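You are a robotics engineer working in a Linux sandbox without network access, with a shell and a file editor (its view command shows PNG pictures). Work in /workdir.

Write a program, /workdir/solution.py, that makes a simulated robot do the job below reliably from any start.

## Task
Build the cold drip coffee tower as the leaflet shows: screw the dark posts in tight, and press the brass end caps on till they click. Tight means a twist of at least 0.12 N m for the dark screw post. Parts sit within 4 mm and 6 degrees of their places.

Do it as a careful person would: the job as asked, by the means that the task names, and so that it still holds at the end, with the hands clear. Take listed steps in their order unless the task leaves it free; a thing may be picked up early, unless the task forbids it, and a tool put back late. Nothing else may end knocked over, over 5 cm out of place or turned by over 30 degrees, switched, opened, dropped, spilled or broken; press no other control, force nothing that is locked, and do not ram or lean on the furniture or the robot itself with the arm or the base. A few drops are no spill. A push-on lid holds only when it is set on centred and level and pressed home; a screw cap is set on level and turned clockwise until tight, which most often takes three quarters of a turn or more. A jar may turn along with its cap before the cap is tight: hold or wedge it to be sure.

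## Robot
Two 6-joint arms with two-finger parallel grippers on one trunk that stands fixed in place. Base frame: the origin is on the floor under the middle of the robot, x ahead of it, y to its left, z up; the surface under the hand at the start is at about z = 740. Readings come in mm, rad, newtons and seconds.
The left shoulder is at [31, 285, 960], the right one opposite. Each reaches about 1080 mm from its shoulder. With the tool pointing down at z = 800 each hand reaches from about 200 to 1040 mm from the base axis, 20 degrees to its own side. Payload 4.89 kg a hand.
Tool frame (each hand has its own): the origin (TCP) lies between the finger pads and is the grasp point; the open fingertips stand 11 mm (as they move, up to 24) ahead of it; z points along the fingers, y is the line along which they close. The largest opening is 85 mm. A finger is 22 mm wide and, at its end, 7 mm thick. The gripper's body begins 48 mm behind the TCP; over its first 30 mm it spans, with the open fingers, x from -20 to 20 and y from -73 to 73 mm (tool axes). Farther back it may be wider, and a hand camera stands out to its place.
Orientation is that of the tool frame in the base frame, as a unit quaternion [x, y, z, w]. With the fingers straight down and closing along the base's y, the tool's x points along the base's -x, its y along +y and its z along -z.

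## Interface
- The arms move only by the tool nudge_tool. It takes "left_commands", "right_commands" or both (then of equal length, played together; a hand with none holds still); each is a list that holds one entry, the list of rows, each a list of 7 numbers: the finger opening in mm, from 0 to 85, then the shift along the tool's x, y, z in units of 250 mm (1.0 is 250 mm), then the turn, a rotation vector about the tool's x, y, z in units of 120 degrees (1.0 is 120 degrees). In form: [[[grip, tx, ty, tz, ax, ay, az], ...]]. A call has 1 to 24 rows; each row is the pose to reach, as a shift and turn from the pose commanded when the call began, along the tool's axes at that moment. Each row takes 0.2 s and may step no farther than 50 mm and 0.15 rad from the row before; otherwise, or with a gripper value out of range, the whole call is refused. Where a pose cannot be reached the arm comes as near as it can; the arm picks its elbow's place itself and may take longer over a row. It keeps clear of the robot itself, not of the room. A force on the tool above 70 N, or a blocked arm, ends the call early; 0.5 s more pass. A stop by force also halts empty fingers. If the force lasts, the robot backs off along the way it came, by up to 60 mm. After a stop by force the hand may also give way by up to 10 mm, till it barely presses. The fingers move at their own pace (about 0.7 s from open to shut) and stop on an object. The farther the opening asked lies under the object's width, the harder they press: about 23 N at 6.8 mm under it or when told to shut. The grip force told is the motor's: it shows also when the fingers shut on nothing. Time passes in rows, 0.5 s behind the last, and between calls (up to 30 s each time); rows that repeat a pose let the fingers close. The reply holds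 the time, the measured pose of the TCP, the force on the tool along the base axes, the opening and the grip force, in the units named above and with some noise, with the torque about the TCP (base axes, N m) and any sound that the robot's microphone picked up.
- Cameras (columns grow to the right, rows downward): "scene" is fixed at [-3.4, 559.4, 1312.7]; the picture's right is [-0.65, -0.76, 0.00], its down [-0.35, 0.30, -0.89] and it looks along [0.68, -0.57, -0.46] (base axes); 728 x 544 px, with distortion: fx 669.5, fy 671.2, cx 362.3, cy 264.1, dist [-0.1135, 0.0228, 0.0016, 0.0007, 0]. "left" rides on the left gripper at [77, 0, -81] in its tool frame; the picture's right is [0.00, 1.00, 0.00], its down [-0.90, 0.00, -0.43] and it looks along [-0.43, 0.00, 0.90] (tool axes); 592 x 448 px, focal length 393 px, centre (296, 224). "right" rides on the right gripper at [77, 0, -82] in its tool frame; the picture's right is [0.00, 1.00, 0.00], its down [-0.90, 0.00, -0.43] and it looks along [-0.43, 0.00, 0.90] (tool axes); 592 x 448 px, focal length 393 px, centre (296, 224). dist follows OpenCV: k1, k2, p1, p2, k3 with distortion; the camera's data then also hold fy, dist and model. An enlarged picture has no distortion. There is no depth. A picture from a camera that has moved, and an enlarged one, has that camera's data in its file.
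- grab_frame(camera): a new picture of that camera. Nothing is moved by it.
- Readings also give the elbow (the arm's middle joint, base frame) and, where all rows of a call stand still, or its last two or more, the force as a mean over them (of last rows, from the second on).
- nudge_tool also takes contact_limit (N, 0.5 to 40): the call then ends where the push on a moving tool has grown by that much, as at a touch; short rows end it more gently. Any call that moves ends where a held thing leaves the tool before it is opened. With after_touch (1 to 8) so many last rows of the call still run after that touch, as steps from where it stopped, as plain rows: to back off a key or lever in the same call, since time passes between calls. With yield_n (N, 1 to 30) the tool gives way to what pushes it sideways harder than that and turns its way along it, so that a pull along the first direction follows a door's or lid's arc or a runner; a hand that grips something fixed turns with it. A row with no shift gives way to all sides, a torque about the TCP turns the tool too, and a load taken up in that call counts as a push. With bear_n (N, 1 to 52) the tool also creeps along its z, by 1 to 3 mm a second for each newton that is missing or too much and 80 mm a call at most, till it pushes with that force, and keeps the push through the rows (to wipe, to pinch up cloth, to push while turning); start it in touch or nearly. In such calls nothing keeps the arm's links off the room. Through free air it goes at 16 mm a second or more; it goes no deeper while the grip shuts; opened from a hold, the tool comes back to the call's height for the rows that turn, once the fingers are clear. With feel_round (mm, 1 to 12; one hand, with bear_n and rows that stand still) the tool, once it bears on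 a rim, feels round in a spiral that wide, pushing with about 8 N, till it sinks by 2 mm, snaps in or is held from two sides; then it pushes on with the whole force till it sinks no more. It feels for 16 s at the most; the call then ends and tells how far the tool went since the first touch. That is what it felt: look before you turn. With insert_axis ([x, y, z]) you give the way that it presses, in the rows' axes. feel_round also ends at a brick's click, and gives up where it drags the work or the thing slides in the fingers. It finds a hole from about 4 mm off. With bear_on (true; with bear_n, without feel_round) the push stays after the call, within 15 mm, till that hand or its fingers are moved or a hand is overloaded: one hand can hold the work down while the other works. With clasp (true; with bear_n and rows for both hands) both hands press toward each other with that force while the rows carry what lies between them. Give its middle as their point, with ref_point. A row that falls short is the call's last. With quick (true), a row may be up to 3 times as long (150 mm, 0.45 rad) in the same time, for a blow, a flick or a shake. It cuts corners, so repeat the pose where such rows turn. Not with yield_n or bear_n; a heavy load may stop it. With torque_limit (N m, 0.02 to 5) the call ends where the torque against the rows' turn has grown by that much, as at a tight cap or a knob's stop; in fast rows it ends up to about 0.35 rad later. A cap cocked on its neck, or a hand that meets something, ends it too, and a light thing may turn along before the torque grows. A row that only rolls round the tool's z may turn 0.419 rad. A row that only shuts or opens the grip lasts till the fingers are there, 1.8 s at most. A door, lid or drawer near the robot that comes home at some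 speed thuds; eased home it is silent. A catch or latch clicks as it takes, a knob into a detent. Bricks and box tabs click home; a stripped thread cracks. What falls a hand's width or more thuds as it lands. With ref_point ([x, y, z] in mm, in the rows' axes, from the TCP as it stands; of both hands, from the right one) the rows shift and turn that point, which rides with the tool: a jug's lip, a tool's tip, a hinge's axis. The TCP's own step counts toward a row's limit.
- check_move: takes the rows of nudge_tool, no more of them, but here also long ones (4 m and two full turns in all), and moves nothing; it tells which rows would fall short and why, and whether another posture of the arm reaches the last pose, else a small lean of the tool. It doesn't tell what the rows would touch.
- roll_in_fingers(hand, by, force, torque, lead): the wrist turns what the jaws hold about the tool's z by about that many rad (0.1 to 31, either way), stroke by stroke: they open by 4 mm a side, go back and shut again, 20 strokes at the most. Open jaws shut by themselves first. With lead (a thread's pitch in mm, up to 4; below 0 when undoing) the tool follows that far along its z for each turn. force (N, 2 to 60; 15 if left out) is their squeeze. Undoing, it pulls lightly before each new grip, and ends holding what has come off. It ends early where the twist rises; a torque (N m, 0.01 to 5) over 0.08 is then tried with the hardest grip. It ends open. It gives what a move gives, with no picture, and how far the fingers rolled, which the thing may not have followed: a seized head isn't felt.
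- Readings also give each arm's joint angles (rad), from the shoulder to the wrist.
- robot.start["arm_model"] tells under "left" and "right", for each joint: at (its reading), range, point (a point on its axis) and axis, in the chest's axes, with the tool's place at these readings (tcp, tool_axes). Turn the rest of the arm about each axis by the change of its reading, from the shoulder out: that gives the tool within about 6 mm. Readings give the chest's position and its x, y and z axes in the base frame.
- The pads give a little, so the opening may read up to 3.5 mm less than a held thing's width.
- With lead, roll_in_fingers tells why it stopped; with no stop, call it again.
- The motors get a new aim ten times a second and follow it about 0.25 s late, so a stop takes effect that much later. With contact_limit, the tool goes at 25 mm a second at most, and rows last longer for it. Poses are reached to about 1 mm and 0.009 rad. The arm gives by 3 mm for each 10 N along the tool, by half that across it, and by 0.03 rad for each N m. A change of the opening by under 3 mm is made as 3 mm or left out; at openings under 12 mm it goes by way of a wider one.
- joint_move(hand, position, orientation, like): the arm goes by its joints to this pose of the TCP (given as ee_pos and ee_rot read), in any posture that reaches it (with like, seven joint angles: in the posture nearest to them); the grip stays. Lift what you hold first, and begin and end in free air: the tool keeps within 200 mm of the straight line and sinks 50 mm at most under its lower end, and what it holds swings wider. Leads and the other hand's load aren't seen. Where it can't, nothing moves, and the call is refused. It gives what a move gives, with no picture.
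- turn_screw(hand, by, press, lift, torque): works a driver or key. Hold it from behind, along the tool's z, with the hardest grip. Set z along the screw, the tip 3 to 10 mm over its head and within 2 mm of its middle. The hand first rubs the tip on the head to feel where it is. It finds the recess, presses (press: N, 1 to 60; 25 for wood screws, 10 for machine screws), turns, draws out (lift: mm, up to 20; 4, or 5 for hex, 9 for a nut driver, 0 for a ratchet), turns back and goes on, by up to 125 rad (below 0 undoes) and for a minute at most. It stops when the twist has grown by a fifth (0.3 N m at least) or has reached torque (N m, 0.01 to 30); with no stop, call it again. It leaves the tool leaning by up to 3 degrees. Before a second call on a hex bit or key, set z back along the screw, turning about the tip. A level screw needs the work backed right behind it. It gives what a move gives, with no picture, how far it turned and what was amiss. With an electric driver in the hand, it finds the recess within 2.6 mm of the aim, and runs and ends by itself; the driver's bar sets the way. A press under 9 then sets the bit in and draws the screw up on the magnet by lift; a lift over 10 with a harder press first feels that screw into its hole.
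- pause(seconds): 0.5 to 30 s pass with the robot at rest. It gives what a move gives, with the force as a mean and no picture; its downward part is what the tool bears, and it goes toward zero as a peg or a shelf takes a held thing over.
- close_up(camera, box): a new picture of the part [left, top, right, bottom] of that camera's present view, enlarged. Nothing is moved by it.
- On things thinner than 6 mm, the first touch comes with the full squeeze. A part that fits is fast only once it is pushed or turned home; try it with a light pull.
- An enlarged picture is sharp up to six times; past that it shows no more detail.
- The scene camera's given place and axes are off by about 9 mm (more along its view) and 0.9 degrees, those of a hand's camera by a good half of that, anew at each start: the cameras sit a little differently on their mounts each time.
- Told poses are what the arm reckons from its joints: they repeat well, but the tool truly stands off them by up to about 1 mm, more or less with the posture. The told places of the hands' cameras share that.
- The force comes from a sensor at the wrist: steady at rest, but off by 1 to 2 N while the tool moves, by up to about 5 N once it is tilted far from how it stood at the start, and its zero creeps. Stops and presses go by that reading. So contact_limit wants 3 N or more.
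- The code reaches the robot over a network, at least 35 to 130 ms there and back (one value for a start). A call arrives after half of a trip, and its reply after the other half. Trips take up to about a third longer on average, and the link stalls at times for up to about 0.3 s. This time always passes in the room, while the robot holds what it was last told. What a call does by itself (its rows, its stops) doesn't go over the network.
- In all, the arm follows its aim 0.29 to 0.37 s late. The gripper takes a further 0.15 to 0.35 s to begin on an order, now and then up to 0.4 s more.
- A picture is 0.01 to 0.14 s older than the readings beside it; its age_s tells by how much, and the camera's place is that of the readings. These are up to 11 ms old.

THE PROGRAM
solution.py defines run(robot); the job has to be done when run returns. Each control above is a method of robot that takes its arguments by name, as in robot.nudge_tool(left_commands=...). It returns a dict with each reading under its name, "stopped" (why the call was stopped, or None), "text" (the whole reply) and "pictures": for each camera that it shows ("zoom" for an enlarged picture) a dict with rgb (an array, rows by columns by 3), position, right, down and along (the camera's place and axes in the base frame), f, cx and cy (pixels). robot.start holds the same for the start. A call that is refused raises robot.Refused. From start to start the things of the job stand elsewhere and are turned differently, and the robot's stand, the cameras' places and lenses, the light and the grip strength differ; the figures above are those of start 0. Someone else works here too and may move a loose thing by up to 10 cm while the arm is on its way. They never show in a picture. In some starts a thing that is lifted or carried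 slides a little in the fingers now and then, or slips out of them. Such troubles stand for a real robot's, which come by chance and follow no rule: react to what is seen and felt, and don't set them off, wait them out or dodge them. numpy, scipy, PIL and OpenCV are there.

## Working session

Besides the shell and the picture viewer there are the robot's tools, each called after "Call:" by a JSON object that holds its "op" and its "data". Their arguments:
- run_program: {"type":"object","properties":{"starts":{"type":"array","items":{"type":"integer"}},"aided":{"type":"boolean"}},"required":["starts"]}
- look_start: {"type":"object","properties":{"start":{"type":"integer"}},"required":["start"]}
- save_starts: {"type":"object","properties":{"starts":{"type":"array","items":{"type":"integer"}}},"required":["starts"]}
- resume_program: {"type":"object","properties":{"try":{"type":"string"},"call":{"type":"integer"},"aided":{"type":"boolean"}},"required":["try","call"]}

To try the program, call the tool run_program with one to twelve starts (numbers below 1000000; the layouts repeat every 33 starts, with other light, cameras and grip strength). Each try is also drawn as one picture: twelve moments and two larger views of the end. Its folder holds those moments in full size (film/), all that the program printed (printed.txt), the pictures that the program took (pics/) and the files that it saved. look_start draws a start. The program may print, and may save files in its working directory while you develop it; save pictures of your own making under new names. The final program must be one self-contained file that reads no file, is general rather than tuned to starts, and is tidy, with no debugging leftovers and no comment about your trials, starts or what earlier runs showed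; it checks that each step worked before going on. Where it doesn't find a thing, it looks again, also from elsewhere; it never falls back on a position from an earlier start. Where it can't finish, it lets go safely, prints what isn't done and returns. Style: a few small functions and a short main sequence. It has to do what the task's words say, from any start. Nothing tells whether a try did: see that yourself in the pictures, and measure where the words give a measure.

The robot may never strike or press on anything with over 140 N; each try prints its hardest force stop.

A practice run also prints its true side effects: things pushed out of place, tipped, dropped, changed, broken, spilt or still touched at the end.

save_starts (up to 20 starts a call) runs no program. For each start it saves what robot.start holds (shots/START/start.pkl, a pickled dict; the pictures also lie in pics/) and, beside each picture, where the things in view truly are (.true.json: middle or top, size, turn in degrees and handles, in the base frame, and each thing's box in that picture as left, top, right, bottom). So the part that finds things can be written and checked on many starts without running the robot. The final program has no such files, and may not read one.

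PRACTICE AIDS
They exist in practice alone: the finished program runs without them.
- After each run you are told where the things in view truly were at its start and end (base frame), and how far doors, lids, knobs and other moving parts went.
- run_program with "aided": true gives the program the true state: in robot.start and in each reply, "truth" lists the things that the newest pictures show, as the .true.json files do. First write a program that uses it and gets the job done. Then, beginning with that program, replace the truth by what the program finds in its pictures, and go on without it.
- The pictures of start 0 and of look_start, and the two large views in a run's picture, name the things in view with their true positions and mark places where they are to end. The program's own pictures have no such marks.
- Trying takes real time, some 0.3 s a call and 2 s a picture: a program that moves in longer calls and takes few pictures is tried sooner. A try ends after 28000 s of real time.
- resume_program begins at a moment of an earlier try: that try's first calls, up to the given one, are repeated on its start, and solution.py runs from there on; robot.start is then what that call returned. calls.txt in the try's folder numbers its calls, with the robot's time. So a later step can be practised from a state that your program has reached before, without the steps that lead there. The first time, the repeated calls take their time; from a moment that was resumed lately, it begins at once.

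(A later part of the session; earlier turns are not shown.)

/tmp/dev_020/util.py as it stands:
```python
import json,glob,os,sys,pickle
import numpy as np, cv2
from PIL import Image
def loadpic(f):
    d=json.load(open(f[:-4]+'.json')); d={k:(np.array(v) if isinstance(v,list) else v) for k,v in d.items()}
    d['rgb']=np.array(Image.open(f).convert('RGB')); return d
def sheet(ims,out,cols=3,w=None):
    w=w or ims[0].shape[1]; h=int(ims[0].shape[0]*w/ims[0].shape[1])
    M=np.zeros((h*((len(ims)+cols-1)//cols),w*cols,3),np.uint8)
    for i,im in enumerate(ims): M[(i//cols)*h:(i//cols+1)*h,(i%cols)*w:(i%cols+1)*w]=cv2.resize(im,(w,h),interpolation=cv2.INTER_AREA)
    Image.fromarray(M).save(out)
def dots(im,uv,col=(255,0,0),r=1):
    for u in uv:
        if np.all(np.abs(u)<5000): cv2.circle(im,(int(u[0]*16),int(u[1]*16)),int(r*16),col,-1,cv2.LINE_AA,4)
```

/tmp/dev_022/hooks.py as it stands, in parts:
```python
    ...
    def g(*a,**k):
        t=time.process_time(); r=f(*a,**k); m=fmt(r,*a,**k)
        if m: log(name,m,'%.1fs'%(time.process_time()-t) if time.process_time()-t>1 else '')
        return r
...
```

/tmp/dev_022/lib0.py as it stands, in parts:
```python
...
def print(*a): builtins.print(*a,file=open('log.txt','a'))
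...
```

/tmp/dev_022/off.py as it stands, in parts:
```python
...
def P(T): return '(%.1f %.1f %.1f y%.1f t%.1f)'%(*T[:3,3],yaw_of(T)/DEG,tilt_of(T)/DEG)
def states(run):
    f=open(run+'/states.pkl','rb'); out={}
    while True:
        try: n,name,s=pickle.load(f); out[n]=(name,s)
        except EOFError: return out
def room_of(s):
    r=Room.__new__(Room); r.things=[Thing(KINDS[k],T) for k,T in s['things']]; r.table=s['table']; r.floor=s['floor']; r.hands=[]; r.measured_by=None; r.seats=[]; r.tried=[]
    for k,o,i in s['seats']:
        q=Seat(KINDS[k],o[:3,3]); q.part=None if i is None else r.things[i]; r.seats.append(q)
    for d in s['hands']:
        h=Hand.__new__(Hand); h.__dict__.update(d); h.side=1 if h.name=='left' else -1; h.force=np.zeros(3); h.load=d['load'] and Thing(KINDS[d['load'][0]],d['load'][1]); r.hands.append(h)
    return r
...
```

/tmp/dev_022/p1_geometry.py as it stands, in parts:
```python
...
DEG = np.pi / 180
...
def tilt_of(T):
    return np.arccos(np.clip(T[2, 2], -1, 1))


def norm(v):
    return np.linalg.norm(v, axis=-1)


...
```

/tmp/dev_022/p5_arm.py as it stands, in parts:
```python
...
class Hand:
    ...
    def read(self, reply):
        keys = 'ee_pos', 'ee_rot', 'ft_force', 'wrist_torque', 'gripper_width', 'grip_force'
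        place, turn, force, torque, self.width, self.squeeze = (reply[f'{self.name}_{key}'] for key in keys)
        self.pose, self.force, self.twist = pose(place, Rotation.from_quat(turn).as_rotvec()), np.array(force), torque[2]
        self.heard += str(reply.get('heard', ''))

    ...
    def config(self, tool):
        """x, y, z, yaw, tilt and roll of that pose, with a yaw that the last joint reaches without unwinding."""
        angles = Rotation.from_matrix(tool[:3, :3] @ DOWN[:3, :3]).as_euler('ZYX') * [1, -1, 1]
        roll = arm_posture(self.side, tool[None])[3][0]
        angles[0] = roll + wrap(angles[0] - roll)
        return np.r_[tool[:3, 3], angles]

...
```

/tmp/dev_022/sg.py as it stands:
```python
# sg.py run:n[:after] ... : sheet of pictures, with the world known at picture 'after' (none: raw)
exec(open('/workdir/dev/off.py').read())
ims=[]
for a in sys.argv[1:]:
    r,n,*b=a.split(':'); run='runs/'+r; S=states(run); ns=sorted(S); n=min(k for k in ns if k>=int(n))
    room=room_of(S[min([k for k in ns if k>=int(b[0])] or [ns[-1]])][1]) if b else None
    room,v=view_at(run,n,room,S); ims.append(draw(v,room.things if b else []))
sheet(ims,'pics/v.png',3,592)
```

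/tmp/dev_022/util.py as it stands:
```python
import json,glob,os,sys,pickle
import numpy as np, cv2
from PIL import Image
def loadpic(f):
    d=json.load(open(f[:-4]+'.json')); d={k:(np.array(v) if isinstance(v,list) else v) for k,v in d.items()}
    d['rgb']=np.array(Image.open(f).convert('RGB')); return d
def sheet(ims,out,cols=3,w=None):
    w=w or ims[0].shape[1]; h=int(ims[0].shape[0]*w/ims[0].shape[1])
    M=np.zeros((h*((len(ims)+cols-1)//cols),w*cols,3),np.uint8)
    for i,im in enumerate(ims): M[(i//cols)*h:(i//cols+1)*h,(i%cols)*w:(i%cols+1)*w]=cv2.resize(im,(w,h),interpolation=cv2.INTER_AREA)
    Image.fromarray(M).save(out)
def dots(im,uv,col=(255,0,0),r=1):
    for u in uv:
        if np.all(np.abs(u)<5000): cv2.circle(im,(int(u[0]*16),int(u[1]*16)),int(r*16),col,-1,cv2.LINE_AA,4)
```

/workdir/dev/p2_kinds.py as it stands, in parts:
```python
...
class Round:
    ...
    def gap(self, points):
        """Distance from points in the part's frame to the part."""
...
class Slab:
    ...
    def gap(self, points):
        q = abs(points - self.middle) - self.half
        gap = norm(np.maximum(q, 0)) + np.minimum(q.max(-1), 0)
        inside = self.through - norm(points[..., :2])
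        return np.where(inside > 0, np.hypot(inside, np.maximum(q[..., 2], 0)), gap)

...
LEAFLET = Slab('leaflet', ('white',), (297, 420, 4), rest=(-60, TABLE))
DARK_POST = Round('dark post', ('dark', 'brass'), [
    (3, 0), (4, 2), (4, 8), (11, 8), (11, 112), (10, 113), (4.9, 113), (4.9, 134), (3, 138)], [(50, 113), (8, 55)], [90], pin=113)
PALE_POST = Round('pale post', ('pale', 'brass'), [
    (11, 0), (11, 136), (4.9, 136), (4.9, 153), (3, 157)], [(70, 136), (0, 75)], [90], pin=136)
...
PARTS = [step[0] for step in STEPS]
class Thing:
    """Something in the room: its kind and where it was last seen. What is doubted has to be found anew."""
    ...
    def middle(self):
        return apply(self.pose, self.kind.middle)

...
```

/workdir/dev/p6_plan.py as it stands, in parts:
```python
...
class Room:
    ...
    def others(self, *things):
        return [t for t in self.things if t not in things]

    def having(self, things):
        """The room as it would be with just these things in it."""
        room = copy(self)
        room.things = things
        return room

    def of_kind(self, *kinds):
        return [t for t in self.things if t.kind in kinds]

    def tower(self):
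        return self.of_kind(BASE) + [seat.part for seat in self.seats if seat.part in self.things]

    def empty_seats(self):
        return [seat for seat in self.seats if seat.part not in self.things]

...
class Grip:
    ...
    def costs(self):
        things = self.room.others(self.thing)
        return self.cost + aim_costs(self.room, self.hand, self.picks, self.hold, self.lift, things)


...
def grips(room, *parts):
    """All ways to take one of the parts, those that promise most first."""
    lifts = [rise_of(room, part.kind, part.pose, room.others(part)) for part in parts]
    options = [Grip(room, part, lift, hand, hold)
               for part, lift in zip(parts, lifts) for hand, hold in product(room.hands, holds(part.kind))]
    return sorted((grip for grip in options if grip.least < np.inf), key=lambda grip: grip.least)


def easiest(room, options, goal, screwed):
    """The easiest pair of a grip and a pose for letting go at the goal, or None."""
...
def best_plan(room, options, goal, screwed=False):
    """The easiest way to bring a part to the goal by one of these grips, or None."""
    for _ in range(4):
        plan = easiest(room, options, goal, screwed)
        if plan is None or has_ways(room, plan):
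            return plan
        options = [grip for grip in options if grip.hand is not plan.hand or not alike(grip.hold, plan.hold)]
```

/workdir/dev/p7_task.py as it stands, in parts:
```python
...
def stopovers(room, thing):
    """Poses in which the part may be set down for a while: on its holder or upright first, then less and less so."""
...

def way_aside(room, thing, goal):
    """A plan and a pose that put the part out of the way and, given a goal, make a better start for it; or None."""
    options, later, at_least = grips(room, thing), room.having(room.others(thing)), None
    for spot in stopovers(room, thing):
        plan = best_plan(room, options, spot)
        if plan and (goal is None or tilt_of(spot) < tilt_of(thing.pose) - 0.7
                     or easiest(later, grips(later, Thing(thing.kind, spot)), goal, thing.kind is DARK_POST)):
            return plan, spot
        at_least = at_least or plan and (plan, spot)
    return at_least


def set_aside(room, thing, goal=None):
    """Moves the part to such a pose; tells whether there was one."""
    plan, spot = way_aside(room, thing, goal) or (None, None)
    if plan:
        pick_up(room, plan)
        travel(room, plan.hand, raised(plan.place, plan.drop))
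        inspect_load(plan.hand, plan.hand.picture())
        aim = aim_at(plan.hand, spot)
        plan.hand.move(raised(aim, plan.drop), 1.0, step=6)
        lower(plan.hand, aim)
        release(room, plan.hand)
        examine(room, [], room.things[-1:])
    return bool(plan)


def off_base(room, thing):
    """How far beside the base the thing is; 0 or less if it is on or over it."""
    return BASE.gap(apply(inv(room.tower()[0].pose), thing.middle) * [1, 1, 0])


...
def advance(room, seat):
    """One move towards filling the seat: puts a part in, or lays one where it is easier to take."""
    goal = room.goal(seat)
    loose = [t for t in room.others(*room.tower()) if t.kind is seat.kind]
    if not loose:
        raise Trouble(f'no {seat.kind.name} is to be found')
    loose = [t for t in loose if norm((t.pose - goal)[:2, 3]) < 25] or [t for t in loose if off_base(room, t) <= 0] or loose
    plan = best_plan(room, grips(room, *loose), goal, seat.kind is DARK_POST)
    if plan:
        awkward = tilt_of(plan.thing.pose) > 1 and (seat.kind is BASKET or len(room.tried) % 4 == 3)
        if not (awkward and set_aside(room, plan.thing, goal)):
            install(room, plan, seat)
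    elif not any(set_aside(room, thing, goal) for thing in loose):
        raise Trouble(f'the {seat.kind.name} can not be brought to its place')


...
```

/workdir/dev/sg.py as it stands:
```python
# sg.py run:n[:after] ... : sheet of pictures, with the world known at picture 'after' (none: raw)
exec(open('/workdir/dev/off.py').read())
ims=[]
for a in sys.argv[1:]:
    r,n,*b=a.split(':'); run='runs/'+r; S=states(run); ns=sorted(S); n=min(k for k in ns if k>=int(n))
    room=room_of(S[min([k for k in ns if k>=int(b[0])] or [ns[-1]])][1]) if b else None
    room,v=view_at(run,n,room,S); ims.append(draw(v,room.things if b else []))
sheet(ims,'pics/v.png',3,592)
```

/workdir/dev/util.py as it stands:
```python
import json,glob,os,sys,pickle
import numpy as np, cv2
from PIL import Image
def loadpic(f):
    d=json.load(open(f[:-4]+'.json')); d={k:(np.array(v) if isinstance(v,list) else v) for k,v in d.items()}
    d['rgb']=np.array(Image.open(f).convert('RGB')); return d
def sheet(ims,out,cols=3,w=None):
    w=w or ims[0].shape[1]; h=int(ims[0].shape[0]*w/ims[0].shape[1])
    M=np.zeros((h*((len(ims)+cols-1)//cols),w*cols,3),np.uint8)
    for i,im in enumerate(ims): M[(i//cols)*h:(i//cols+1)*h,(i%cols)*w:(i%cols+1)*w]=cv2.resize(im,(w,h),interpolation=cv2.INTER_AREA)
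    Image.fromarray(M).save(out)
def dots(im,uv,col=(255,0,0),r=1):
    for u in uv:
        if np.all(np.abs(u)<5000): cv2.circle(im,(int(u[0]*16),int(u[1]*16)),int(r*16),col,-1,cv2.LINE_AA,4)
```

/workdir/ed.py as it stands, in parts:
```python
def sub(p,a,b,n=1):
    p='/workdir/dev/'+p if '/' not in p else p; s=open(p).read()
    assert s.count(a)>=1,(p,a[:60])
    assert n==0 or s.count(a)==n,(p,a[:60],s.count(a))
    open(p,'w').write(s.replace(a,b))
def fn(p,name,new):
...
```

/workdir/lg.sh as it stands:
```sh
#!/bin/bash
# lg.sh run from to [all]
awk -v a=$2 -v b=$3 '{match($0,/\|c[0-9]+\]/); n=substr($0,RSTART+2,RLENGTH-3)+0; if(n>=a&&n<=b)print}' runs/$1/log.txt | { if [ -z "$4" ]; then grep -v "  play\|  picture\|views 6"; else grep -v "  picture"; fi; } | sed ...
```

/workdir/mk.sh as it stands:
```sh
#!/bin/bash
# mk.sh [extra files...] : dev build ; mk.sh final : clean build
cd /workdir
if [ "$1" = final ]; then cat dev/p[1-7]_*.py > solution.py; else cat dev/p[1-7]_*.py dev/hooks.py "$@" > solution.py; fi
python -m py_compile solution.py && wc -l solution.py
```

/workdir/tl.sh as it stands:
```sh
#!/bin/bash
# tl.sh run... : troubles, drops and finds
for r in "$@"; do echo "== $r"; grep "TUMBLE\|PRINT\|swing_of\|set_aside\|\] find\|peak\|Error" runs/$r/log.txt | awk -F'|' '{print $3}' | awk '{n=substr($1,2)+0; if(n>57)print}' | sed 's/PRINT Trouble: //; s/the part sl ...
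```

Call:
{"op": "run_program", "data": {"starts": [25,26,27,28,29,30,32,34], "aided": true}}

```text
start 25: the program ran to its end; ended at 1920 s after 640 calls; force stops 0; side effects: none; picture: runs/023_start25/film.png
truly, at the start (base frame, mm): drip tower base middle [753.0, -171.0, 750.0], turned -163.0 degrees; pale long post middle [838.0, 150.0, 838.0], turned -80.0 degrees; pale long post middle [848.0, 95.0, 838.0], turned -80.0 degrees; pale long post middle [857.0, 39.0, 838.0], turned -80.0 degrees; pale long post middle [866.0, -16.0, 838.0], turned -80.0 degrees; tower plate middle [594.0, 64.0, 759.0], turned -94.0 degrees; tower plate middle [595.0, -415.0, 759.0], turned -96.0 degrees; coffee carafe middle [858.0, -650.0, 778.0], turned 25.0 degrees; glass funnel middle [588.0, -175.0, 783.0], turned 37.0 degrees; coffee basket middle [896.0, -436.0, 775.0], turned 1.0 degrees; drip screen middle [545.0, -562.0, 751.0], turned -89.0 degrees; water globe middle [793.0, -462.0, 811.0], turned -82.0 degrees; globe lid middle [662.0, -644.0, 757.0], turned 48.0 degrees; dark screw post middle [779.0, 140.0, 821.0], turned -80.0 degrees; brass end cap middle [583.0, 249.0, 752.0], turned -76.0 degrees; dark screw post middle [788.0, 84.0, 821.0], turned -80.0 degrees
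truly, at the end (base frame, mm): drip tower base middle [753.0, -170.0, 750.0], turned -163.0 degrees; pale long post middle [697.0, -234.0, 954.0], turned -101.0 degrees; pale long post middle [671.0, -147.0, 954.0], turned -103.0 degrees; pale long post middle [810.0, -106.0, 954.0], turned -88.0 degrees; pale long post middle [835.0, -192.0, 954.0], turned -88.0 degrees; tower plate middle [753.0, -170.0, 870.0], turned -163.0 degrees; tower plate middle [753.0, -169.0, 1015.0], turned 17.0 degrees; coffee carafe middle [753.0, -169.0, 794.0], turned 57.0 degrees; glass funnel middle [752.0, -169.0, 888.0], turned 39.0 degrees; coffee basket middle [753.0, -169.0, 914.0], turned 14.0 degrees; drip screen middle [753.0, -168.0, 951.0], turned -42.0 degrees; water globe middle [753.0, -168.0, 1043.0], turned -59.0 degrees; globe lid middle [753.0, -169.0, 1116.0], turned 92.0 degrees; dark screw post middle [671.0, -147.0, 821.0], turned -71.0 degrees; brass end cap middle [810.0, -106.0, 1033.0], turned -105.0 degrees; dark screw post middle [697.0, -234.0, 821.0], turned -99.0 degrees
The tower is built.

start 26: the program ran to its end; ended at 1951 s after 646 calls; force stops 0; side effects: none; picture: runs/023_start26/film.png
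truly, at the start (base frame, mm): drip tower base middle [616.0, -143.0, 750.0], turned -178.0 degrees; pale long post middle [840.0, 248.0, 838.0], turned -79.0 degrees; pale long post middle [850.0, 193.0, 838.0], turned -79.0 degrees; pale long post middle [860.0, 138.0, 838.0], turned -79.0 degrees; pale long post middle [871.0, 83.0, 838.0], turned -79.0 degrees; tower plate middle [594.0, 74.0, 759.0], turned -115.0 degrees; tower plate middle [526.0, -323.0, 759.0], turned -92.0 degrees; coffee carafe middle [817.0, -505.0, 778.0], turned 158.0 degrees; glass funnel middle [498.0, -483.0, 783.0], turned 24.0 degrees; coffee basket middle [818.0, -403.0, 775.0], turned -180.0 degrees; drip screen middle [618.0, -455.0, 751.0], turned -95.0 degrees; water globe middle [833.0, -285.0, 803.0], turned -92.0 degrees; globe lid middle [611.0, -582.0, 757.0], turned -49.0 degrees; dark screw post middle [781.0, 237.0, 821.0], turned -79.0 degrees; brass end cap middle [512.0, 265.0, 752.0], turned -104.0 degrees; dark screw post middle [791.0, 182.0, 821.0], turned -79.0 degrees
truly, at the end (base frame, mm): drip tower base middle [614.0, -137.0, 750.0], turned 179.0 degrees; pale long post middle [685.0, -183.0, 954.0], turned -106.0 degrees; pale long post middle [687.0, -93.0, 954.0], turned -106.0 degrees; pale long post middle [541.0, -181.0, 954.0], turned -104.0 degrees; pale long post middle [542.0, -91.0, 954.0], turned -106.0 degrees; tower plate middle [614.0, -136.0, 870.0], turned 179.0 degrees; tower plate middle [614.0, -137.0, 1015.0], turned -1.0 degrees; coffee carafe middle [615.0, -136.0, 794.0], turned -173.0 degrees; glass funnel middle [614.0, -137.0, 888.0], turned 68.0 degrees; coffee basket middle [615.0, -136.0, 914.0], turned -151.0 degrees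; drip screen middle [614.0, -136.0, 951.0], turned -66.0 degrees; water globe middle [614.0, -137.0, 1043.0], turned -78.0 degrees; globe lid middle [615.0, -136.0, 1116.0], turned -5.0 degrees; dark screw post middle [542.0, -181.0, 821.0], turned -75.0 degrees; brass end cap middle [685.0, -183.0, 1033.0], turned -135.0 degrees; dark screw post middle [543.0, -91.0, 821.0], turned -70.0 degrees
The tower is built.

start 27: the program ran to its end; ended at 2080 s after 702 calls; force stops 0; side effects: none; picture: runs/023_start27/film.png
truly, at the start (base frame, mm): drip tower base middle [668.0, -98.0, 750.0], turned 105.0 degrees; pale long post middle [874.0, 182.0, 838.0], turned -59.0 degrees; pale long post middle [902.0, 134.0, 838.0], turned -59.0 degrees; pale long post middle [931.0, 86.0, 838.0], turned -59.0 degrees; pale long post middle [959.0, 37.0, 838.0], turned -59.0 degrees; tower plate middle [640.0, 120.0, 759.0], turned -90.0 degrees; tower plate middle [663.0, -379.0, 759.0], turned -98.0 degrees; coffee carafe middle [835.0, -594.0, 778.0], turned 4.0 degrees; glass funnel middle [877.0, -129.0, 783.0], turned 137.0 degrees; coffee basket middle [934.0, -326.0, 775.0], turned 114.0 degrees; drip screen middle [903.0, -467.0, 751.0], turned 107.0 degrees; water globe middle [821.0, -340.0, 811.0], turned -94.0 degrees; globe lid middle [797.0, -486.0, 757.0], turned -139.0 degrees; dark screw post middle [822.0, 151.0, 821.0], turned -59.0 degrees; brass end cap middle [566.0, 272.0, 752.0], turned -82.0 degrees; dark screw post middle [850.0, 103.0, 821.0], turned -59.0 degrees
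truly, at the end (base frame, mm): drip tower base middle [666.0, -99.0, 750.0], turned 105.0 degrees; pale long post middle [729.0, -157.0, 954.0], turned -90.0 degrees; pale long post middle [691.0, -19.0, 954.0], turned -76.0 degrees; pale long post middle [641.0, -181.0, 954.0], turned -90.0 degrees; pale long post middle [604.0, -42.0, 954.0], turned -74.0 degrees; tower plate middle [667.0, -99.0, 870.0], turned -75.0 degrees; tower plate middle [666.0, -99.0, 1015.0], turned -75.0 degrees; coffee carafe middle [667.0, -99.0, 794.0], turned 49.0 degrees; glass funnel middle [668.0, -100.0, 888.0], turned 137.0 degrees; coffee basket middle [669.0, -100.0, 914.0], turned 172.0 degrees; water globe middle [666.0, -100.0, 1043.0], turned -80.0 degrees; globe lid middle [667.0, -100.0, 1116.0], turned -108.0 degrees; dark screw post middle [728.0, -157.0, 821.0], turned -23.0 degrees; brass end cap middle [728.0, -157.0, 1033.0], turned -115.0 degrees; brass end cap middle [641.0, -181.0, 1033.0], turned 44.0 degrees; dark screw post middle [641.0, -181.0, 821.0], turned -27.0 degrees
Trouble: the part slipped out of the fingers.
The tower is built.

start 28: the program ran to its end; ended at 1882 s after 657 calls; force stops 0; side effects: none; picture: runs/023_start28/film.png
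truly, at the start (base frame, mm): drip tower base middle [708.0, 24.0, 750.0], turned 175.0 degrees; pale long post middle [881.0, 374.0, 838.0], turned -101.0 degrees; pale long post middle [870.0, 319.0, 838.0], turned -101.0 degrees; pale long post middle [860.0, 264.0, 838.0], turned -101.0 degrees; pale long post middle [849.0, 209.0, 838.0], turned -101.0 degrees; tower plate middle [624.0, 232.0, 759.0], turned -85.0 degrees; tower plate middle [621.0, -187.0, 759.0], turned -97.0 degrees; coffee carafe middle [736.0, -462.0, 778.0], turned -114.0 degrees; glass funnel middle [929.0, -36.0, 783.0], turned -89.0 degrees; coffee basket middle [617.0, -542.0, 775.0], turned -86.0 degrees; drip screen middle [736.0, -262.0, 751.0], turned -165.0 degrees; water globe middle [855.0, -400.0, 803.0], turned -162.0 degrees; globe lid middle [579.0, -350.0, 757.0], turned -150.0 degrees; dark screw post middle [822.0, 386.0, 821.0], turned -101.0 degrees; brass end cap middle [629.0, 383.0, 752.0], turned -88.0 degrees; dark screw post middle [811.0, 331.0, 821.0], turned -101.0 degrees
truly, at the end (base frame, mm): drip tower base middle [707.0, 23.0, 750.0], turned 172.0 degrees; pale long post middle [642.0, 77.0, 954.0], turned -127.0 degrees; pale long post middle [630.0, -12.0, 954.0], turned -128.0 degrees; pale long post middle [773.0, -31.0, 954.0], turned -128.0 degrees; pale long post middle [785.0, 58.0, 954.0], turned -112.0 degrees; tower plate middle [707.0, 23.0, 1015.0], turned -8.0 degrees; tower plate middle [708.0, 23.0, 870.0], turned -8.0 degrees; coffee carafe middle [706.0, 23.0, 794.0], turned -76.0 degrees; glass funnel middle [709.0, 23.0, 888.0], turned -82.0 degrees; coffee basket middle [708.0, 23.0, 914.0], turned -33.0 degrees; drip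 screen middle [708.0, 22.0, 951.0], turned -143.0 degrees; water globe middle [706.0, 23.0, 1043.0], turned -125.0 degrees; globe lid middle [706.0, 23.0, 1116.0], turned -113.0 degrees; dark screw post middle [630.0, -12.0, 821.0], turned -121.0 degrees; brass end cap middle [773.0, -31.0, 1033.0], turned -127.0 degrees; dark screw post middle [642.0, 77.0, 821.0], turned -121.0 degrees
The tower is built.

start 29: the program ran to its end; ended at 2068 s after 727 calls; force stops 0; side effects: none; picture: runs/023_start29/film.png
truly, at the start (base frame, mm): drip tower base middle [677.0, 19.0, 750.0], turned -169.0 degrees; pale long post middle [890.0, 349.0, 838.0], turned -76.0 degrees; pale long post middle [904.0, 295.0, 838.0], turned -76.0 degrees; pale long post middle [917.0, 241.0, 838.0], turned -76.0 degrees; pale long post middle [930.0, 186.0, 838.0], turned -76.0 degrees; tower plate middle [664.0, 211.0, 759.0], turned -90.0 degrees; tower plate middle [625.0, -210.0, 759.0], turned -88.0 degrees; coffee carafe middle [883.0, -67.0, 778.0], turned -172.0 degrees; glass funnel middle [848.0, 49.0, 783.0], turned -105.0 degrees; coffee basket middle [901.0, -373.0, 775.0], turned -120.0 degrees; drip screen middle [759.0, -387.0, 751.0], turned -117.0 degrees; water globe middle [774.0, -270.0, 811.0], turned -104.0 degrees; globe lid middle [647.0, -384.0, 757.0], turned -98.0 degrees; dark screw post middle [832.0, 335.0, 821.0], turned -76.0 degrees; brass end cap middle [674.0, 365.0, 752.0], turned -116.0 degrees; dark screw post middle [845.0, 281.0, 821.0], turned -76.0 degrees
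truly, at the end (base frame, mm): drip tower base middle [677.0, 22.0, 750.0], turned -179.0 degrees; pale long post middle [750.0, -22.0, 954.0], turned -105.0 degrees; pale long post middle [748.0, 68.0, 954.0], turned -89.0 degrees; pale long post middle [605.0, -24.0, 954.0], turned -105.0 degrees; pale long post middle [604.0, 67.0, 954.0], turned -89.0 degrees; tower plate middle [676.0, 22.0, 1015.0], turned -179.0 degrees; tower plate middle [678.0, 22.0, 870.0], turned 0.0 degrees; coffee carafe middle [678.0, 21.0, 794.0], turned 173.0 degrees; glass funnel middle [679.0, 22.0, 888.0], turned -104.0 degrees; coffee basket middle [678.0, 22.0, 914.0], turned -91.0 degrees; drip screen middle [678.0, 21.0, 951.0], turned -90.0 degrees; water globe middle [675.0, 22.0, 1043.0], turned -75.0 degrees; globe lid middle [676.0, 21.0, 1116.0], turned -67.0 degrees; dark screw post middle [605.0, 66.0, 821.0], turned -102.0 degrees; brass end cap middle [605.0, -24.0, 1033.0], turned -146.0 degrees; dark screw post middle [605.0, -24.0, 821.0], turned -112.0 degrees
Trouble: the fingers did not close on the part.
The tower is built.

start 30: the program ran to its end; ended at 1910 s after 650 calls; force stops 0; side effects: none; picture: runs/023_start30/film.png
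truly, at the start (base frame, mm): drip tower base middle [691.0, -168.0, 750.0], turned 178.0 degrees; pale long post middle [873.0, 208.0, 838.0], turned -96.0 degrees; pale long post middle [867.0, 152.0, 838.0], turned -96.0 degrees; pale long post middle [861.0, 96.0, 838.0], turned -96.0 degrees; pale long post middle [856.0, 41.0, 838.0], turned -96.0 degrees; tower plate middle [650.0, 37.0, 759.0], turned -91.0 degrees; tower plate middle [647.0, -387.0, 759.0], turned -65.0 degrees; coffee carafe middle [890.0, -624.0, 778.0], turned -161.0 degrees; glass funnel middle [924.0, -511.0, 783.0], turned 81.0 degrees; coffee basket middle [707.0, -568.0, 775.0], turned -32.0 degrees; drip screen middle [925.0, -361.0, 751.0], turned 0.0 degrees; water globe middle [948.0, -208.0, 803.0], turned -171.0 degrees; globe lid middle [642.0, -705.0, 757.0], turned 10.0 degrees; dark screw post middle [813.0, 214.0, 821.0], turned -96.0 degrees; brass end cap middle [578.0, 203.0, 752.0], turned -71.0 degrees; dark screw post middle [807.0, 158.0, 821.0], turned -96.0 degrees
truly, at the end (base frame, mm): drip tower base middle [692.0, -169.0, 750.0], turned 174.0 degrees; pale long post middle [759.0, -221.0, 954.0], turned -97.0 degrees; pale long post middle [625.0, -116.0, 954.0], turned -126.0 degrees; pale long post middle [615.0, -205.0, 954.0], turned -127.0 degrees; pale long post middle [768.0, -132.0, 954.0], turned -111.0 degrees; tower plate middle [692.0, -169.0, 1015.0], turned -6.0 degrees; tower plate middle [692.0, -169.0, 870.0], turned -6.0 degrees; coffee carafe middle [692.0, -168.0, 794.0], turned -77.0 degrees; glass funnel middle [692.0, -168.0, 888.0], turned 105.0 degrees; coffee basket middle [692.0, -169.0, 914.0], turned 7.0 degrees; drip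 screen middle [693.0, -168.0, 951.0], turned 8.0 degrees; water globe middle [691.0, -169.0, 1043.0], turned -162.0 degrees; globe lid middle [691.0, -168.0, 1116.0], turned 64.0 degrees; dark screw post middle [615.0, -206.0, 821.0], turned -122.0 degrees; brass end cap middle [768.0, -132.0, 1033.0], turned -92.0 degrees; dark screw post middle [625.0, -116.0, 821.0], turned -126.0 degrees
The tower is built.

start 32: the program ran to its end; ended at 1551 s after 621 calls; force stops 0; side effects: none; picture: runs/023_start32/film.png
truly, at the start (base frame, mm): drip tower base middle [771.0, -110.0, 750.0], turned 7.0 degrees; pale long post middle [912.0, 223.0, 838.0], turned -107.0 degrees; pale long post middle [896.0, 169.0, 838.0], turned -107.0 degrees; pale long post middle [880.0, 116.0, 838.0], turned -107.0 degrees; pale long post middle [863.0, 62.0, 838.0], turned -107.0 degrees; tower plate middle [629.0, 125.0, 759.0], turned -94.0 degrees; tower plate middle [629.0, -356.0, 759.0], turned -101.0 degrees; coffee carafe middle [782.0, -649.0, 778.0], turned -120.0 degrees; glass funnel middle [920.0, -249.0, 783.0], turned -41.0 degrees; coffee basket middle [917.0, -342.0, 775.0], turned -153.0 degrees; drip screen middle [711.0, -549.0, 751.0], turned -154.0 degrees; water globe middle [812.0, -363.0, 811.0], turned -76.0 degrees; globe lid middle [911.0, -505.0, 757.0], turned -94.0 degrees; dark screw post middle [855.0, 240.0, 821.0], turned -107.0 degrees; brass end cap middle [732.0, 269.0, 752.0], turned -64.0 degrees; dark screw post middle [839.0, 187.0, 821.0], turned -107.0 degrees
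truly, at the end (base frame, mm): drip tower base middle [771.0, -110.0, 750.0], turned 7.0 degrees; pale long post middle [912.0, 223.0, 838.0], turned -107.0 degrees; pale long post middle [896.0, 169.0, 838.0], turned -107.0 degrees; pale long post middle [880.0, 116.0, 838.0], turned -107.0 degrees; pale long post middle [863.0, 62.0, 838.0], turned -107.0 degrees; tower plate middle [629.0, 125.0, 759.0], turned -94.0 degrees; tower plate middle [629.0, -356.0, 759.0], turned -101.0 degrees; coffee carafe middle [782.0, -649.0, 778.0], turned -120.0 degrees; glass funnel middle [920.0, -249.0, 783.0], turned -41.0 degrees; coffee basket middle [917.0, -342.0, 775.0], turned -153.0 degrees; drip screen middle [711.0, -549.0, 751.0], turned -154.0 degrees; water globe middle [812.0, -363.0, 811.0], turned -76.0 degrees; globe lid middle [911.0, -505.0, 757.0], turned -94.0 degrees; dark screw post middle [705.0, -163.0, 821.0], turned -80.0 degrees; brass end cap middle [732.0, 269.0, 752.0], turned -64.0 degrees; dark screw post middle [837.0, -56.0, 821.0], turned -106.0 degrees
Trouble: the part slipped out of the fingers.
Trouble: the dark post can not be brought to its place.
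Trouble: the dark post can not be brought to its place.
Trouble: the dark post can not be brought to its place.
Trouble: the dark post can not be brought to its place.
Trouble: the dark post can not be brought to its place.
Trouble: the dark post can not be brought to its place.
Trouble: the dark post can not be brought to its place.
Not built in: dark post, carafe, plate, funnel, basket, screen, pale post, pale post, pale post, pale post, plate, cap, cap, cap, cap, globe, lid.

start 34: the program ran to its end; ended at 1954 s after 676 calls; force stops 0; side effects: none; picture: runs/023_start34/film.png
truly, at the start (base frame, mm): drip tower base middle [625.0, -178.0, 750.0], turned 178.0 degrees; pale long post middle [913.0, 61.0, 838.0], turned -113.0 degrees; pale long post middle [891.0, 10.0, 838.0], turned -113.0 degrees; pale long post middle [870.0, -42.0, 838.0], turned -113.0 degrees; pale long post middle [848.0, -94.0, 838.0], turned -113.0 degrees; tower plate middle [619.0, 50.0, 759.0], turned -73.0 degrees; tower plate middle [574.0, -384.0, 759.0], turned -90.0 degrees; coffee carafe middle [816.0, -649.0, 778.0], turned 81.0 degrees; glass funnel middle [799.0, -180.0, 783.0], turned -1.0 degrees; coffee basket middle [631.0, -638.0, 775.0], turned 176.0 degrees; drip screen middle [698.0, -346.0, 751.0], turned 76.0 degrees; water globe middle [803.0, -397.0, 811.0], turned -84.0 degrees; globe lid middle [756.0, -550.0, 757.0], turned 180.0 degrees; dark screw post middle [858.0, 84.0, 821.0], turned -113.0 degrees; brass end cap middle [656.0, 194.0, 752.0], turned -73.0 degrees; dark screw post middle [836.0, 33.0, 821.0], turned -113.0 degrees
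truly, at the end (base frame, mm): drip tower base middle [626.0, -177.0, 750.0], turned 179.0 degrees; pale long post middle [553.0, -221.0, 954.0], turned -136.0 degrees; pale long post middle [555.0, -131.0, 954.0], turned -136.0 degrees; pale long post middle [697.0, -224.0, 954.0], turned -120.0 degrees; pale long post middle [699.0, -133.0, 954.0], turned -121.0 degrees; tower plate middle [626.0, -177.0, 870.0], turned -1.0 degrees; tower plate middle [626.0, -177.0, 1015.0], turned -1.0 degrees; coffee carafe middle [626.0, -177.0, 794.0], turned 140.0 degrees; glass funnel middle [627.0, -178.0, 888.0], turned -3.0 degrees; coffee basket middle [627.0, -177.0, 914.0], turned -140.0 degrees; drip screen middle [626.0, -177.0, 951.0], turned 91.0 degrees; water globe middle [626.0, -178.0, 1043.0], turned -61.0 degrees; globe lid middle [627.0, -177.0, 1116.0], turned -151.0 degrees; dark screw post middle [553.0, -221.0, 821.0], turned -118.0 degrees; brass end cap middle [553.0, -221.0, 1033.0], turned -104.0 degrees; dark screw post middle [555.0, -131.0, 821.0], turned -83.0 degrees
The tower is built.
```

```bash
cd /workdir; ./tl.sh 023_start32 023_start29 023_start27 | cut -c1-900; ./lg.sh 023_start32 130 260 | grep -v "follow" | head -24 | cut -c1-200;  ./lg.sh 023_start29 0 900 all | grep -B8 "did not close" | cut -c1-180
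```

```text
== 023_start32
c70] SLIP|c115] find dark post (992 64 750 y-43 t89) 0.80|c124] find dark post (993 64 749 y-42 t89) 0.86|c309] set_aside dark post False|c309] the dark post can not be brought to its place.|c356] set_aside dark post False|c356] the dark post can not be brought to its place.|c400] set_aside dark post False|c400] the dark post can not be brought to its place.|c444] set_aside dark post False|c444] the dark post can not be brought to its place.|c488] set_aside dark post False|c488] the dark post can not be brought to its place.|c532] set_aside dark post False|c532] the dark post can not be brought to its place.|c576] set_aside dark post False|c576] the dark post can not be brought to its place.|c621] PRINT Not built in: dark post, carafe, plate, funnel, basket, screen, pale post, pal|c621] peak MB 324|
== 023_start29
c385] the fingers did not close on the part.|c432] find screen (832 -412 740 y0 t0) 0.88|c439] find screen (831 -412 740 y0 t0) 0.93|c727] PRINT The tower is built.|c727] peak MB 300|
== 023_start27
c368] SLIP|c414] find screen (902 -466 740 y0 t0) 0.89|c421] find screen (902 -466 740 y0 t0) 0.94|c702] PRINT The tower is built.|c702] peak MB 300|
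c142] inspect_load dark post slid 0.5 nominal 1.3s
c145] lower high -0.4 
c176] screw_tight done twist 0.38 
c179] install DONE dark post (848.0 -144.8 752.0 y7.1 t0.0) 2.2s
c179] best_plan dark post cost 2.7 left w22 hc0.0 from (838.3 187.8 752.0 y73.0 t0.0) pick (835.8 186.4 854.3 y28 t15) lift 55 place (834.3 -56.5 854.3 y22 t15) drop 55 stroke
c196] inspect_load dark post slid 0.0 nominal TRUE[-1.1 -0.8 -0.6] t0 1.2s
c201] lower high 0.3 
c250] screw_tight done twist 0.17 
c253] install DONE dark post (836.2 -54.7 752.0 y7.4 t0.0) 2.5s
c253] best_plan dark post cost 1.6 left w22 hc0.0 from (854.9 241.3 752.0 y73.0 t0.0) pick (853.8 241.4 847.6 y-2 t15) lift 55 place (704.0 -162.8 847.6 y22 t15) drop 55 strok
c378] play r 12 {'contact_limit': 12} (758.9 -387.4 849.7 y-15 t0) err [-0.9 -0.3 0.4] g25 w25.2 sq0 [-0.1, -0.1, 1.3] tw 0.01 
c379] follow screen 1 0.83 moved [ 0.2 -0.1 0. ] (759.9 -387.2 740.0 y0.0 t0.0) TRUE[-0.9 0.2 -0.5] t0
c380] play r 8 {'contact_limit': 12} (760.1 -387.0 824.4 y-15 t-0) err [0.2 0.2 0.1] g25 w25.2 sq0 [0.0, 0.6, 1.2] tw 0.02 
c381] play r 14 {'contact_limit': 8} (760.0 -387.1 779.5 y-15 t-0) err [0.1 0.1 0.2] g25 w25.2 sq0 [0.4, 0.5, 0.8] tw 0.02 
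c382] play r 1 (760.0 -387.1 779.5 y-15 t-0) err g8 w8.5 sq0 [0.5, 0.3, 0.8] tw 0.02 
c383] play r 1 (760.0 -387.1 779.5 y-15 t-0) err g25 w24.4 sq0 [0.4, 0.6, 0.8] tw 0.02 
c384] play r 4 {'contact_limit': 6} (760.0 -386.9 775.9 y-15 t-0) err [ 0. 0.2 -0.6] g25 w24.4 sq0 [-0.2, 0.7, 0.7] tw 0.01 
c385] play r 1 (759.9 -386.9 776.0 y-15 t-0) err [-0.1 0. 0.1] g8 w9.2 sq0 [0.0, 0.4, 1.0] tw 0.01 
c385] PRINT Trouble: the fingers did not close on the part.
```

```bash
cd /workdir && ./lg.sh 023_start32 58 71 all | cut -c1-170; ./lg.sh 023_start32 225 251 all | cut -c1-150 | tail -12; python dev/sg.py 023_start32:118:130 023_start32:121:130 023_start32:124:130
```

```text
c58] play r 14 (741.0 -110.0 982.2 y-0 t-10) err [-0.3 -0.1 -0.9] g85 w85.2 sq0 [-0.8, -0.4, 0.9] tw 0.0 
c59] follow base 1 0.87 moved [0.4 0.2 0. ] (771.0 -109.2 740.0 y7.2 t0.0) TRUE[ 0. -0.8 0. ] t0
c60] play r 1 (741.0 -110.0 982.0 y-0 t-10) err [ 0. 0. -0.2] g35 w34.8 sq0 [0.0, -0.6, -0.1] tw 0.01 
c61] play r 7 (776.0 25.7 931.7 y21 t9) err [-0.8 -0.4 -0.3] g35 w34.8 sq0 [0.5, -0.1, -0.4] tw -0.01 
c62] play r 13 {'contact_limit': 12} (789.0 72.3 914.7 y28 t15) err [ 0.2 0.6 -0.5] g35 w34.8 sq0 [0.7, 0.0, 0.2] tw 0.01 
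c63] follow dark post 1 0.70 moved [0.4 0.3 0. ] (806.1 81.0 752.0 y73.0 t0.0) 
c64] play r 7 {'contact_limit': 12} (794.9 74.5 891.2 y28 t15) err [ 0. -0.5 0.1] g35 w34.8 sq0 [0.1, 0.3, 0.2] tw 0.01 
c65] play r 14 {'contact_limit': 8} (804.8 80.8 847.3 y28 t15) err [-0.4 0.3 -0.3] g35 w34.8 sq0 [1.0, 0.0, 1.0] tw 0.03 
c66] play r 1 (804.8 80.6 847.4 y28 t15) err [ 0. -0.2 0.1] g18 w21.1 sq19 [1.0, -0.8, 0.5] tw 0.04 
c68] play r 12 (805.2 80.0 902.6 y28 t15) err [ 0.4 -0.6 0.2] g18 w21.1 sq19 [0.3, 0.1, -0.8] tw 0.02 
c69] play r 5 (805.3 79.9 932.3 y28 t15) err [ 0.1 -0.1 -0.3] g18 w21.1 sq19 [0.2, 0.1, -1.0] tw 0.0 
c70] play r 19 (843.3 -124.6 932.6 y77 t15) err [-4.3 21.4 0. ] g18 w17.3 sq0 [0.6, -0.8, -0.1] tw 0.02 ng left the tool; the commanded pose is now the measured one
c70] PRINT Trouble: the part slipped out of the fingers.
c71] play r 1 (843.4 -124.7 932.4 y77 t15) err [ 0.1 -0.1 -0.2] g85 w85.2 sq0 [0.9, -0.5, 0.3] tw 0.03 
c241] play l 15 (832.6 -56.6 856.7 y22 t15) err [-1.2 -0.2 0.4] g33 w33.1 sq0 [1.3, 1.2, -1.1] tw -0.04 
c242] play l 14 {'torque_limit': 0.2} (835.6 -50.9 856.3 y-67 t15) err [0.3 1.4 0.3] g0 w21.1 sq40 [1.0, 4.1, -1.2] tw -0.02 
c243] play l 15 (833.6 -57.7 855.8 y23 t15) err [-0.2 -1.3 -0.2] g33 w33.1 sq0 [1.3, 1.4, -1.4] tw -0.04 
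c244] play l 14 {'torque_limit': 0.2} (835.9 -51.4 855.8 y-68 t15) err [0.6 0.9 0.1] g0 w21.1 sq41 [2.0, 4.6, -1.4] tw 0.0 
c245] play l 15 (833.5 -57.9 855.6 y22 t15) err [-0.3 -1.5 -0.1] g33 w33.1 sq0 [1.4, 1.3, -0.8] tw -0.06 
c246] play l 14 {'torque_limit': 0.2} (835.6 -51.3 855.1 y-68 t15) err [ 0.3 1. -0.3] g0 w21.1 sq41 [1.8, 3.8, -1.3] tw 0.01 
c247] play l 15 (833.7 -57.2 855.9 y22 t15) err [-0.1 -0.8 0.5] g33 w33.1 sq0 [1.1, 1.2, -0.9] tw -0.04 
c248] play l 14 {'torque_limit': 0.2} (835.1 -52.3 855.7 y-56 t15) err [-0.2 0. 0.6] g0 w21.1 sq40 [1.7, 2.0, -0.3] tw -0.22 the amount asked; the com
c249] play l 1 (835.2 -52.2 855.7 y-57 t15) err [-0. 0. 0.] g0 w21.1 sq41 [1.7, 1.1, -1.3] tw 0.14 
c250] play l 1 (835.3 -52.1 855.7 y-59 t15) err [-0. 0. 0.] g0 w21.1 sq40 [1.2, 0.9, -1.1] tw 0.17 
c250] screw_tight done twist 0.17 
c251] play l 1 (835.3 -52.1 855.6 y-60 t15) err [ 0. 0. -0.1] g34 w34.1 sq0 [1.1, 0.6, -1.2] tw -0.05 
```

View /workdir/pics/v.png

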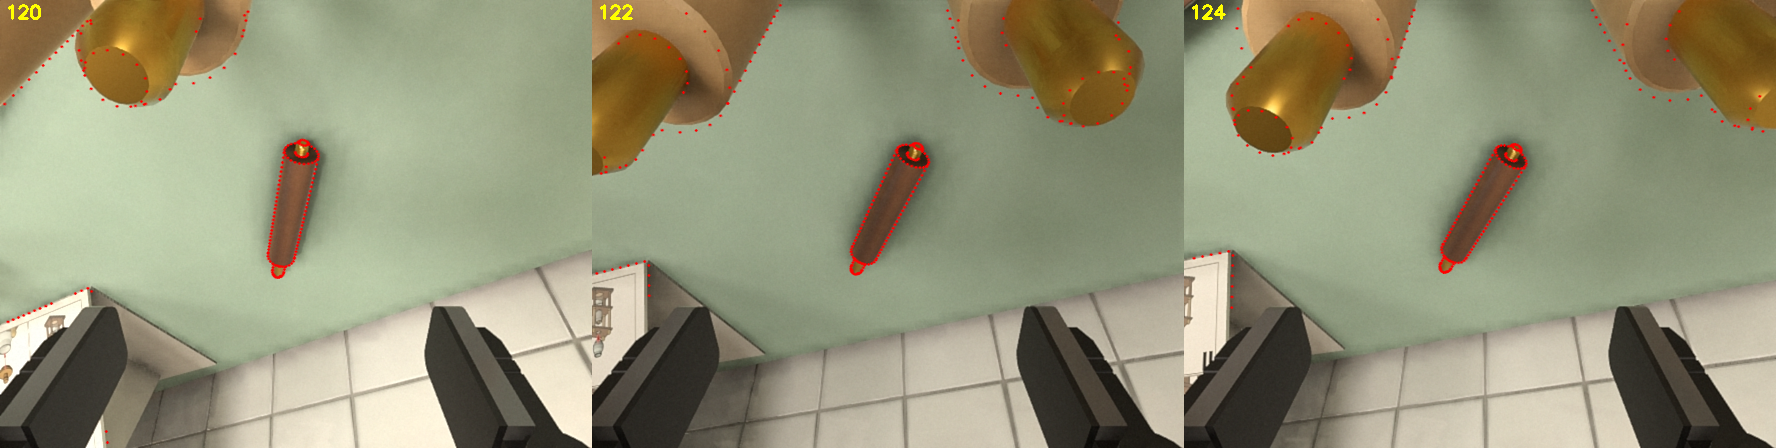

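```bash
cd /workdir && cat > dev/t_b.py <<'EOF'
exec(open('/workdir/dev/off.py').read())
run='runs/023_start32'; S=states(run); room=room_of(S[min(k for k in S if k>358)][1])
print(room.table.round())
for t in room.things: print(t.kind.name,t.middle.round(),end='; ')
post=[t for t in room.of_kind(DARK_POST) if tilt_of(t.pose)>1][0]
for name,r in (('all',room),('no pale',room.having([t for t in room.things if t.kind is not PALE_POST])),('no leaflet',room.having([t for t in room.things if t.kind is not LEAFLET])),('alone',room.having([post]))):
    G=grips(r,post); ok=[g for g in G if np.isfinite(g.costs.min())]
    print('\n',name,len(G),len(ok),[(g.hand.name,round(g.costs.min(),1),(g.hand.config(g.picks[g.costs.argmin()])/[1,1,1,DEG,DEG,DEG]).round().tolist()) for g in sorted(ok,key=lambda g:g.costs.min())[:3]])
EOF
python dev/t_b.py
```

```text
[[ 532.  580.  740.]
 [ 532. -776.  740.]
 [1224. -776.  740.]
 [1224.  580.  740.]]
plate [ 629. -355.  759.]; base [ 771. -109.  750.]; plate [628. 126. 759.]; leaflet [1073. -408.  870.]; rack [858. 152. 750.]; pale post [912. 224. 838.]; pale post [863.  63. 838.]; pale post [879. 117. 838.]; pale post [895. 170. 838.]; stand [ 802. -320.  763.]; basket [ 917. -341.  775.]; carafe [ 781. -648.  778.]; globe [ 812. -363.  811.]; funnel [ 920. -248.  783.]; lid [ 910. -504.  758.]; screen [ 711. -548.  752.]; cap [741. 198. 752.]; cap [607. 279. 752.]; cap [731. 270. 752.]; cap [680. 396. 752.]; batten [ 619. -404.  747.]; batten [ 638. -306.  747.]; batten [625.  76. 747.]; batten [631. 176. 747.]; dark post [1042.   17.  751.]; dark post [ 848. -145.  821.]; dark post [836. -55. 821.]; dark post [ 705. -163.  821.]; 
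 all 186 0 []

 no pale 186 8 [('left', np.float64(8.7), [1012.0, 46.0, 767.0, 136.0, -45.0, -0.0]), ('left', np.float64(9.5), [1004.0, 54.0, 767.0, 136.0, -45.0, -0.0]), ('left', np.float64(9.8), [999.0, 58.0, 770.0, -44.0, 30.0, 0.0])]

 no leaflet 186 0 []

 alone 186 12 [('left', np.float64(8.7), [1012.0, 46.0, 767.0, 136.0, -45.0, -0.0]), ('left', np.float64(9.5), [1004.0, 54.0, 767.0, 136.0, -45.0, -0.0]), ('left', np.float64(9.7), [1012.0, 46.0, 767.0, -44.0, 45.0, 0.0])]
```

```bash
cd /workdir && cat > /tmp/e1.py <<'EOF'
import sys; sys.path.insert(0,'/workdir')
from ed import *
fn('p7_task.py','way_aside','''
def way_aside(room, thing, goal=None, away_from=None):
    """A plan and a pose that put the part out of the way and, given a goal, make a better start for it; or None."""
    options, later, at_least = grips(room, thing), room.having(room.others(thing)), None
    for spot in stopovers(room, thing):
        plan = (away_from is None or norm(spot[:3, 3] - away_from.middle) > 250) and best_plan(room, options, spot)
        if plan and (goal is None or tilt_of(spot) < tilt_of(thing.pose) - 0.7
                     or easiest(later, grips(later, Thing(thing.kind, spot)), goal, thing.kind is DARK_POST)):
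            return plan, spot
        at_least = at_least or plan and (plan, spot)
    return at_least
''')
sub('p7_task.py','def set_aside(room, thing, goal=None):','def set_aside(room, thing, goal=None, away_from=None):')
sub('p7_task.py','way_aside(room, thing, goal) or','way_aside(room, thing, goal, away_from) or')
sub('p7_task.py','def off_base(room, thing):','''def clear_around(room, thing):
    """Moves away a loose part that keeps the hands from this one; tells whether there was one."""
    near = [t for t in room.others(thing, *room.tower()) if t.kind in PARTS and norm(t.middle - thing.middle) < 300]
    near.sort(key=lambda t: t.gap(thing.middle) - t.middle[2])
    for count in range(1, len(near) + 1):
        if way_aside(room.having(room.others(*near[:count])), thing):
            return any(set_aside(room, t, away_from=thing) for t in near[:count][::-1])
    return False


def off_base(room, thing):''')
sub('p7_task.py','''    elif not any(set_aside(room, thing, goal) for thing in loose):''','''    elif not any(set_aside(room, t, goal) for t in loose) and not any(clear_around(room, t) for t in loose):''')
EOF
python /tmp/e1.py; cat > dev/t_b.py <<'EOF'
exec(open('/workdir/dev/off.py').read())
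run='runs/023_start32'; S=states(run); room=room_of(S[min(k for k in S if k>358)][1])
post=[t for t in room.of_kind(DARK_POST) if tilt_of(t.pose)>1][0]
def set_aside(room,thing,goal=None,away_from=None):
    t0=time.time(); r=way_aside(room,thing,goal,away_from); print('aside',thing.kind.name,thing.middle.round(),r and P(r[1]),'%.0fs'%(time.time()-t0))
    if r: thing.pose=r[1]
    return bool(r)
def install(room,plan,seat): print('install',plan.cost); sys.exit()
for k in range(6): t0=time.time(); advance(room,room.empty_seats()[0]); print('%.0fs'%(time.time()-t0))
EOF
python dev/t_b.py; grep -n "resume\|DEVRUN" -l dev/*.py
```

```text
aside dark post [1042.   17.  751.] None 3s
aside pale post [895. 170. 838.] (838.0 187.8 760.0 y73.0 t0.0) 2s
16s
aside dark post [1042.   17.  751.] None 3s
aside pale post [838. 188. 838.] (838.0 187.8 760.0 y73.0 t0.0) 1s
16s
aside dark post [1042.   17.  751.] None 4s
aside pale post [838. 188. 838.] (838.0 187.8 760.0 y73.0 t0.0) 1s
17s
aside dark post [1042.   17.  751.] None 3s
aside pale post [838. 188. 838.] (838.0 187.8 760.0 y73.0 t0.0) 1s
17s
aside dark post [1042.   17.  751.] None 3s
aside pale post [838. 188. 838.] (838.0 187.8 760.0 y73.0 t0.0) 1s
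16s
aside dark post [1042.   17.  751.] None 3s
aside pale post [838. 188. 838.] (838.0 187.8 760.0 y73.0 t0.0) 1s
16s
dev/hooks.py
dev/x_resume.py
dev/x_survey.py
```

```bash
cd /workdir && cat > /tmp/e1.py <<'EOF'
import sys; sys.path.insert(0,'/workdir')
from ed import *
sub('p7_task.py','norm(spot[:3, 3] - away_from.middle) > 250)','norm((spot - away_from.pose)[:2, 3]) > 300)')
sub('p7_task.py','norm(t.middle - thing.middle) < 300]','norm((t.pose - thing.pose)[:2, 3]) < 280]')
EOF
python /tmp/e1.py; python dev/t_b.py; cat dev/x_resume.py; sed -n 300,312p runs/023_start32/calls.txt | cut -c1-100
```

```text
aside dark post [1042.   17.  751.] None 3s
aside pale post [895. 170. 838.] (812.0 390.0 740.0 y0.0 t0.0) 2s
15s
aside dark post [1042.   17.  751.] None 3s
aside pale post [879. 117. 838.] (602.0 480.0 740.0 y0.0 t0.0) 1s
10s
aside dark post [1042.   17.  751.] (717.5 420.2 750.8 y60.0 t90.0) 4s
4s
install 6.430156049092759
def DEVRUN(robot):
    run_,n=open('/workdir/dev/resume.txt').read().split(); n=int(n); f=open(f'/workdir/runs/{run_}/states.pkl','rb')
    while True:
        k,name,s=pickle.load(f)
        if k==n: break
    _S['calls']=n; r=Room.__new__(Room); _S['room']=r
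    r.things=[Thing(KINDS[k],T) for k,T in s['things']]; r.table=s['table']; r.floor=s['floor']; r.hands=[]; r.measured_by=None; r.seats=[]; r.tried=[]
    for k,o,i in s['seats']:
        q=Seat(KINDS[k],o[:3,3]); q.part=None if i is None else r.things[i]; r.seats.append(q)
    rep=robot.pause(seconds=0.5)
    for d in s['hands']:
        h=Hand.__new__(Hand); h.__dict__.update(d); h.side=1 if h.name=='left' else -1; h.robot=robot; h.heard=''; h.came_from=None
        h.load=d['load'] and Thing(KINDS[d['load'][0]],d['load'][1]); h.read(rep); r.hands.append(h)
    RESUMED(r)
def RESUMED(r):
    build(r)
300 961.0 s nudge_tool
301 967.4 s nudge_tool
302 973.6 s nudge_tool
303 979.1 s nudge_tool
304 980.0 s nudge_tool
305 981.0 s nudge_tool
306 981.9 s nudge_tool
307 983.3 s nudge_tool
308 987.0 s nudge_tool
309 987.0 s grab_frame
310 992.4 s nudge_tool
311 996.1 s nudge_tool
312 997.5 s nudge_tool
```

```bash
cd /workdir && sed -i "s/h.came_from=None/h.came_from=None; h.levered=False; h.slide=0.; h.first_sight=None/" dev/x_resume.py && echo "023_start32 309" > dev/resume.txt && ./mk.sh dev/x_resume.py
```

```text
1928 solution.py
```

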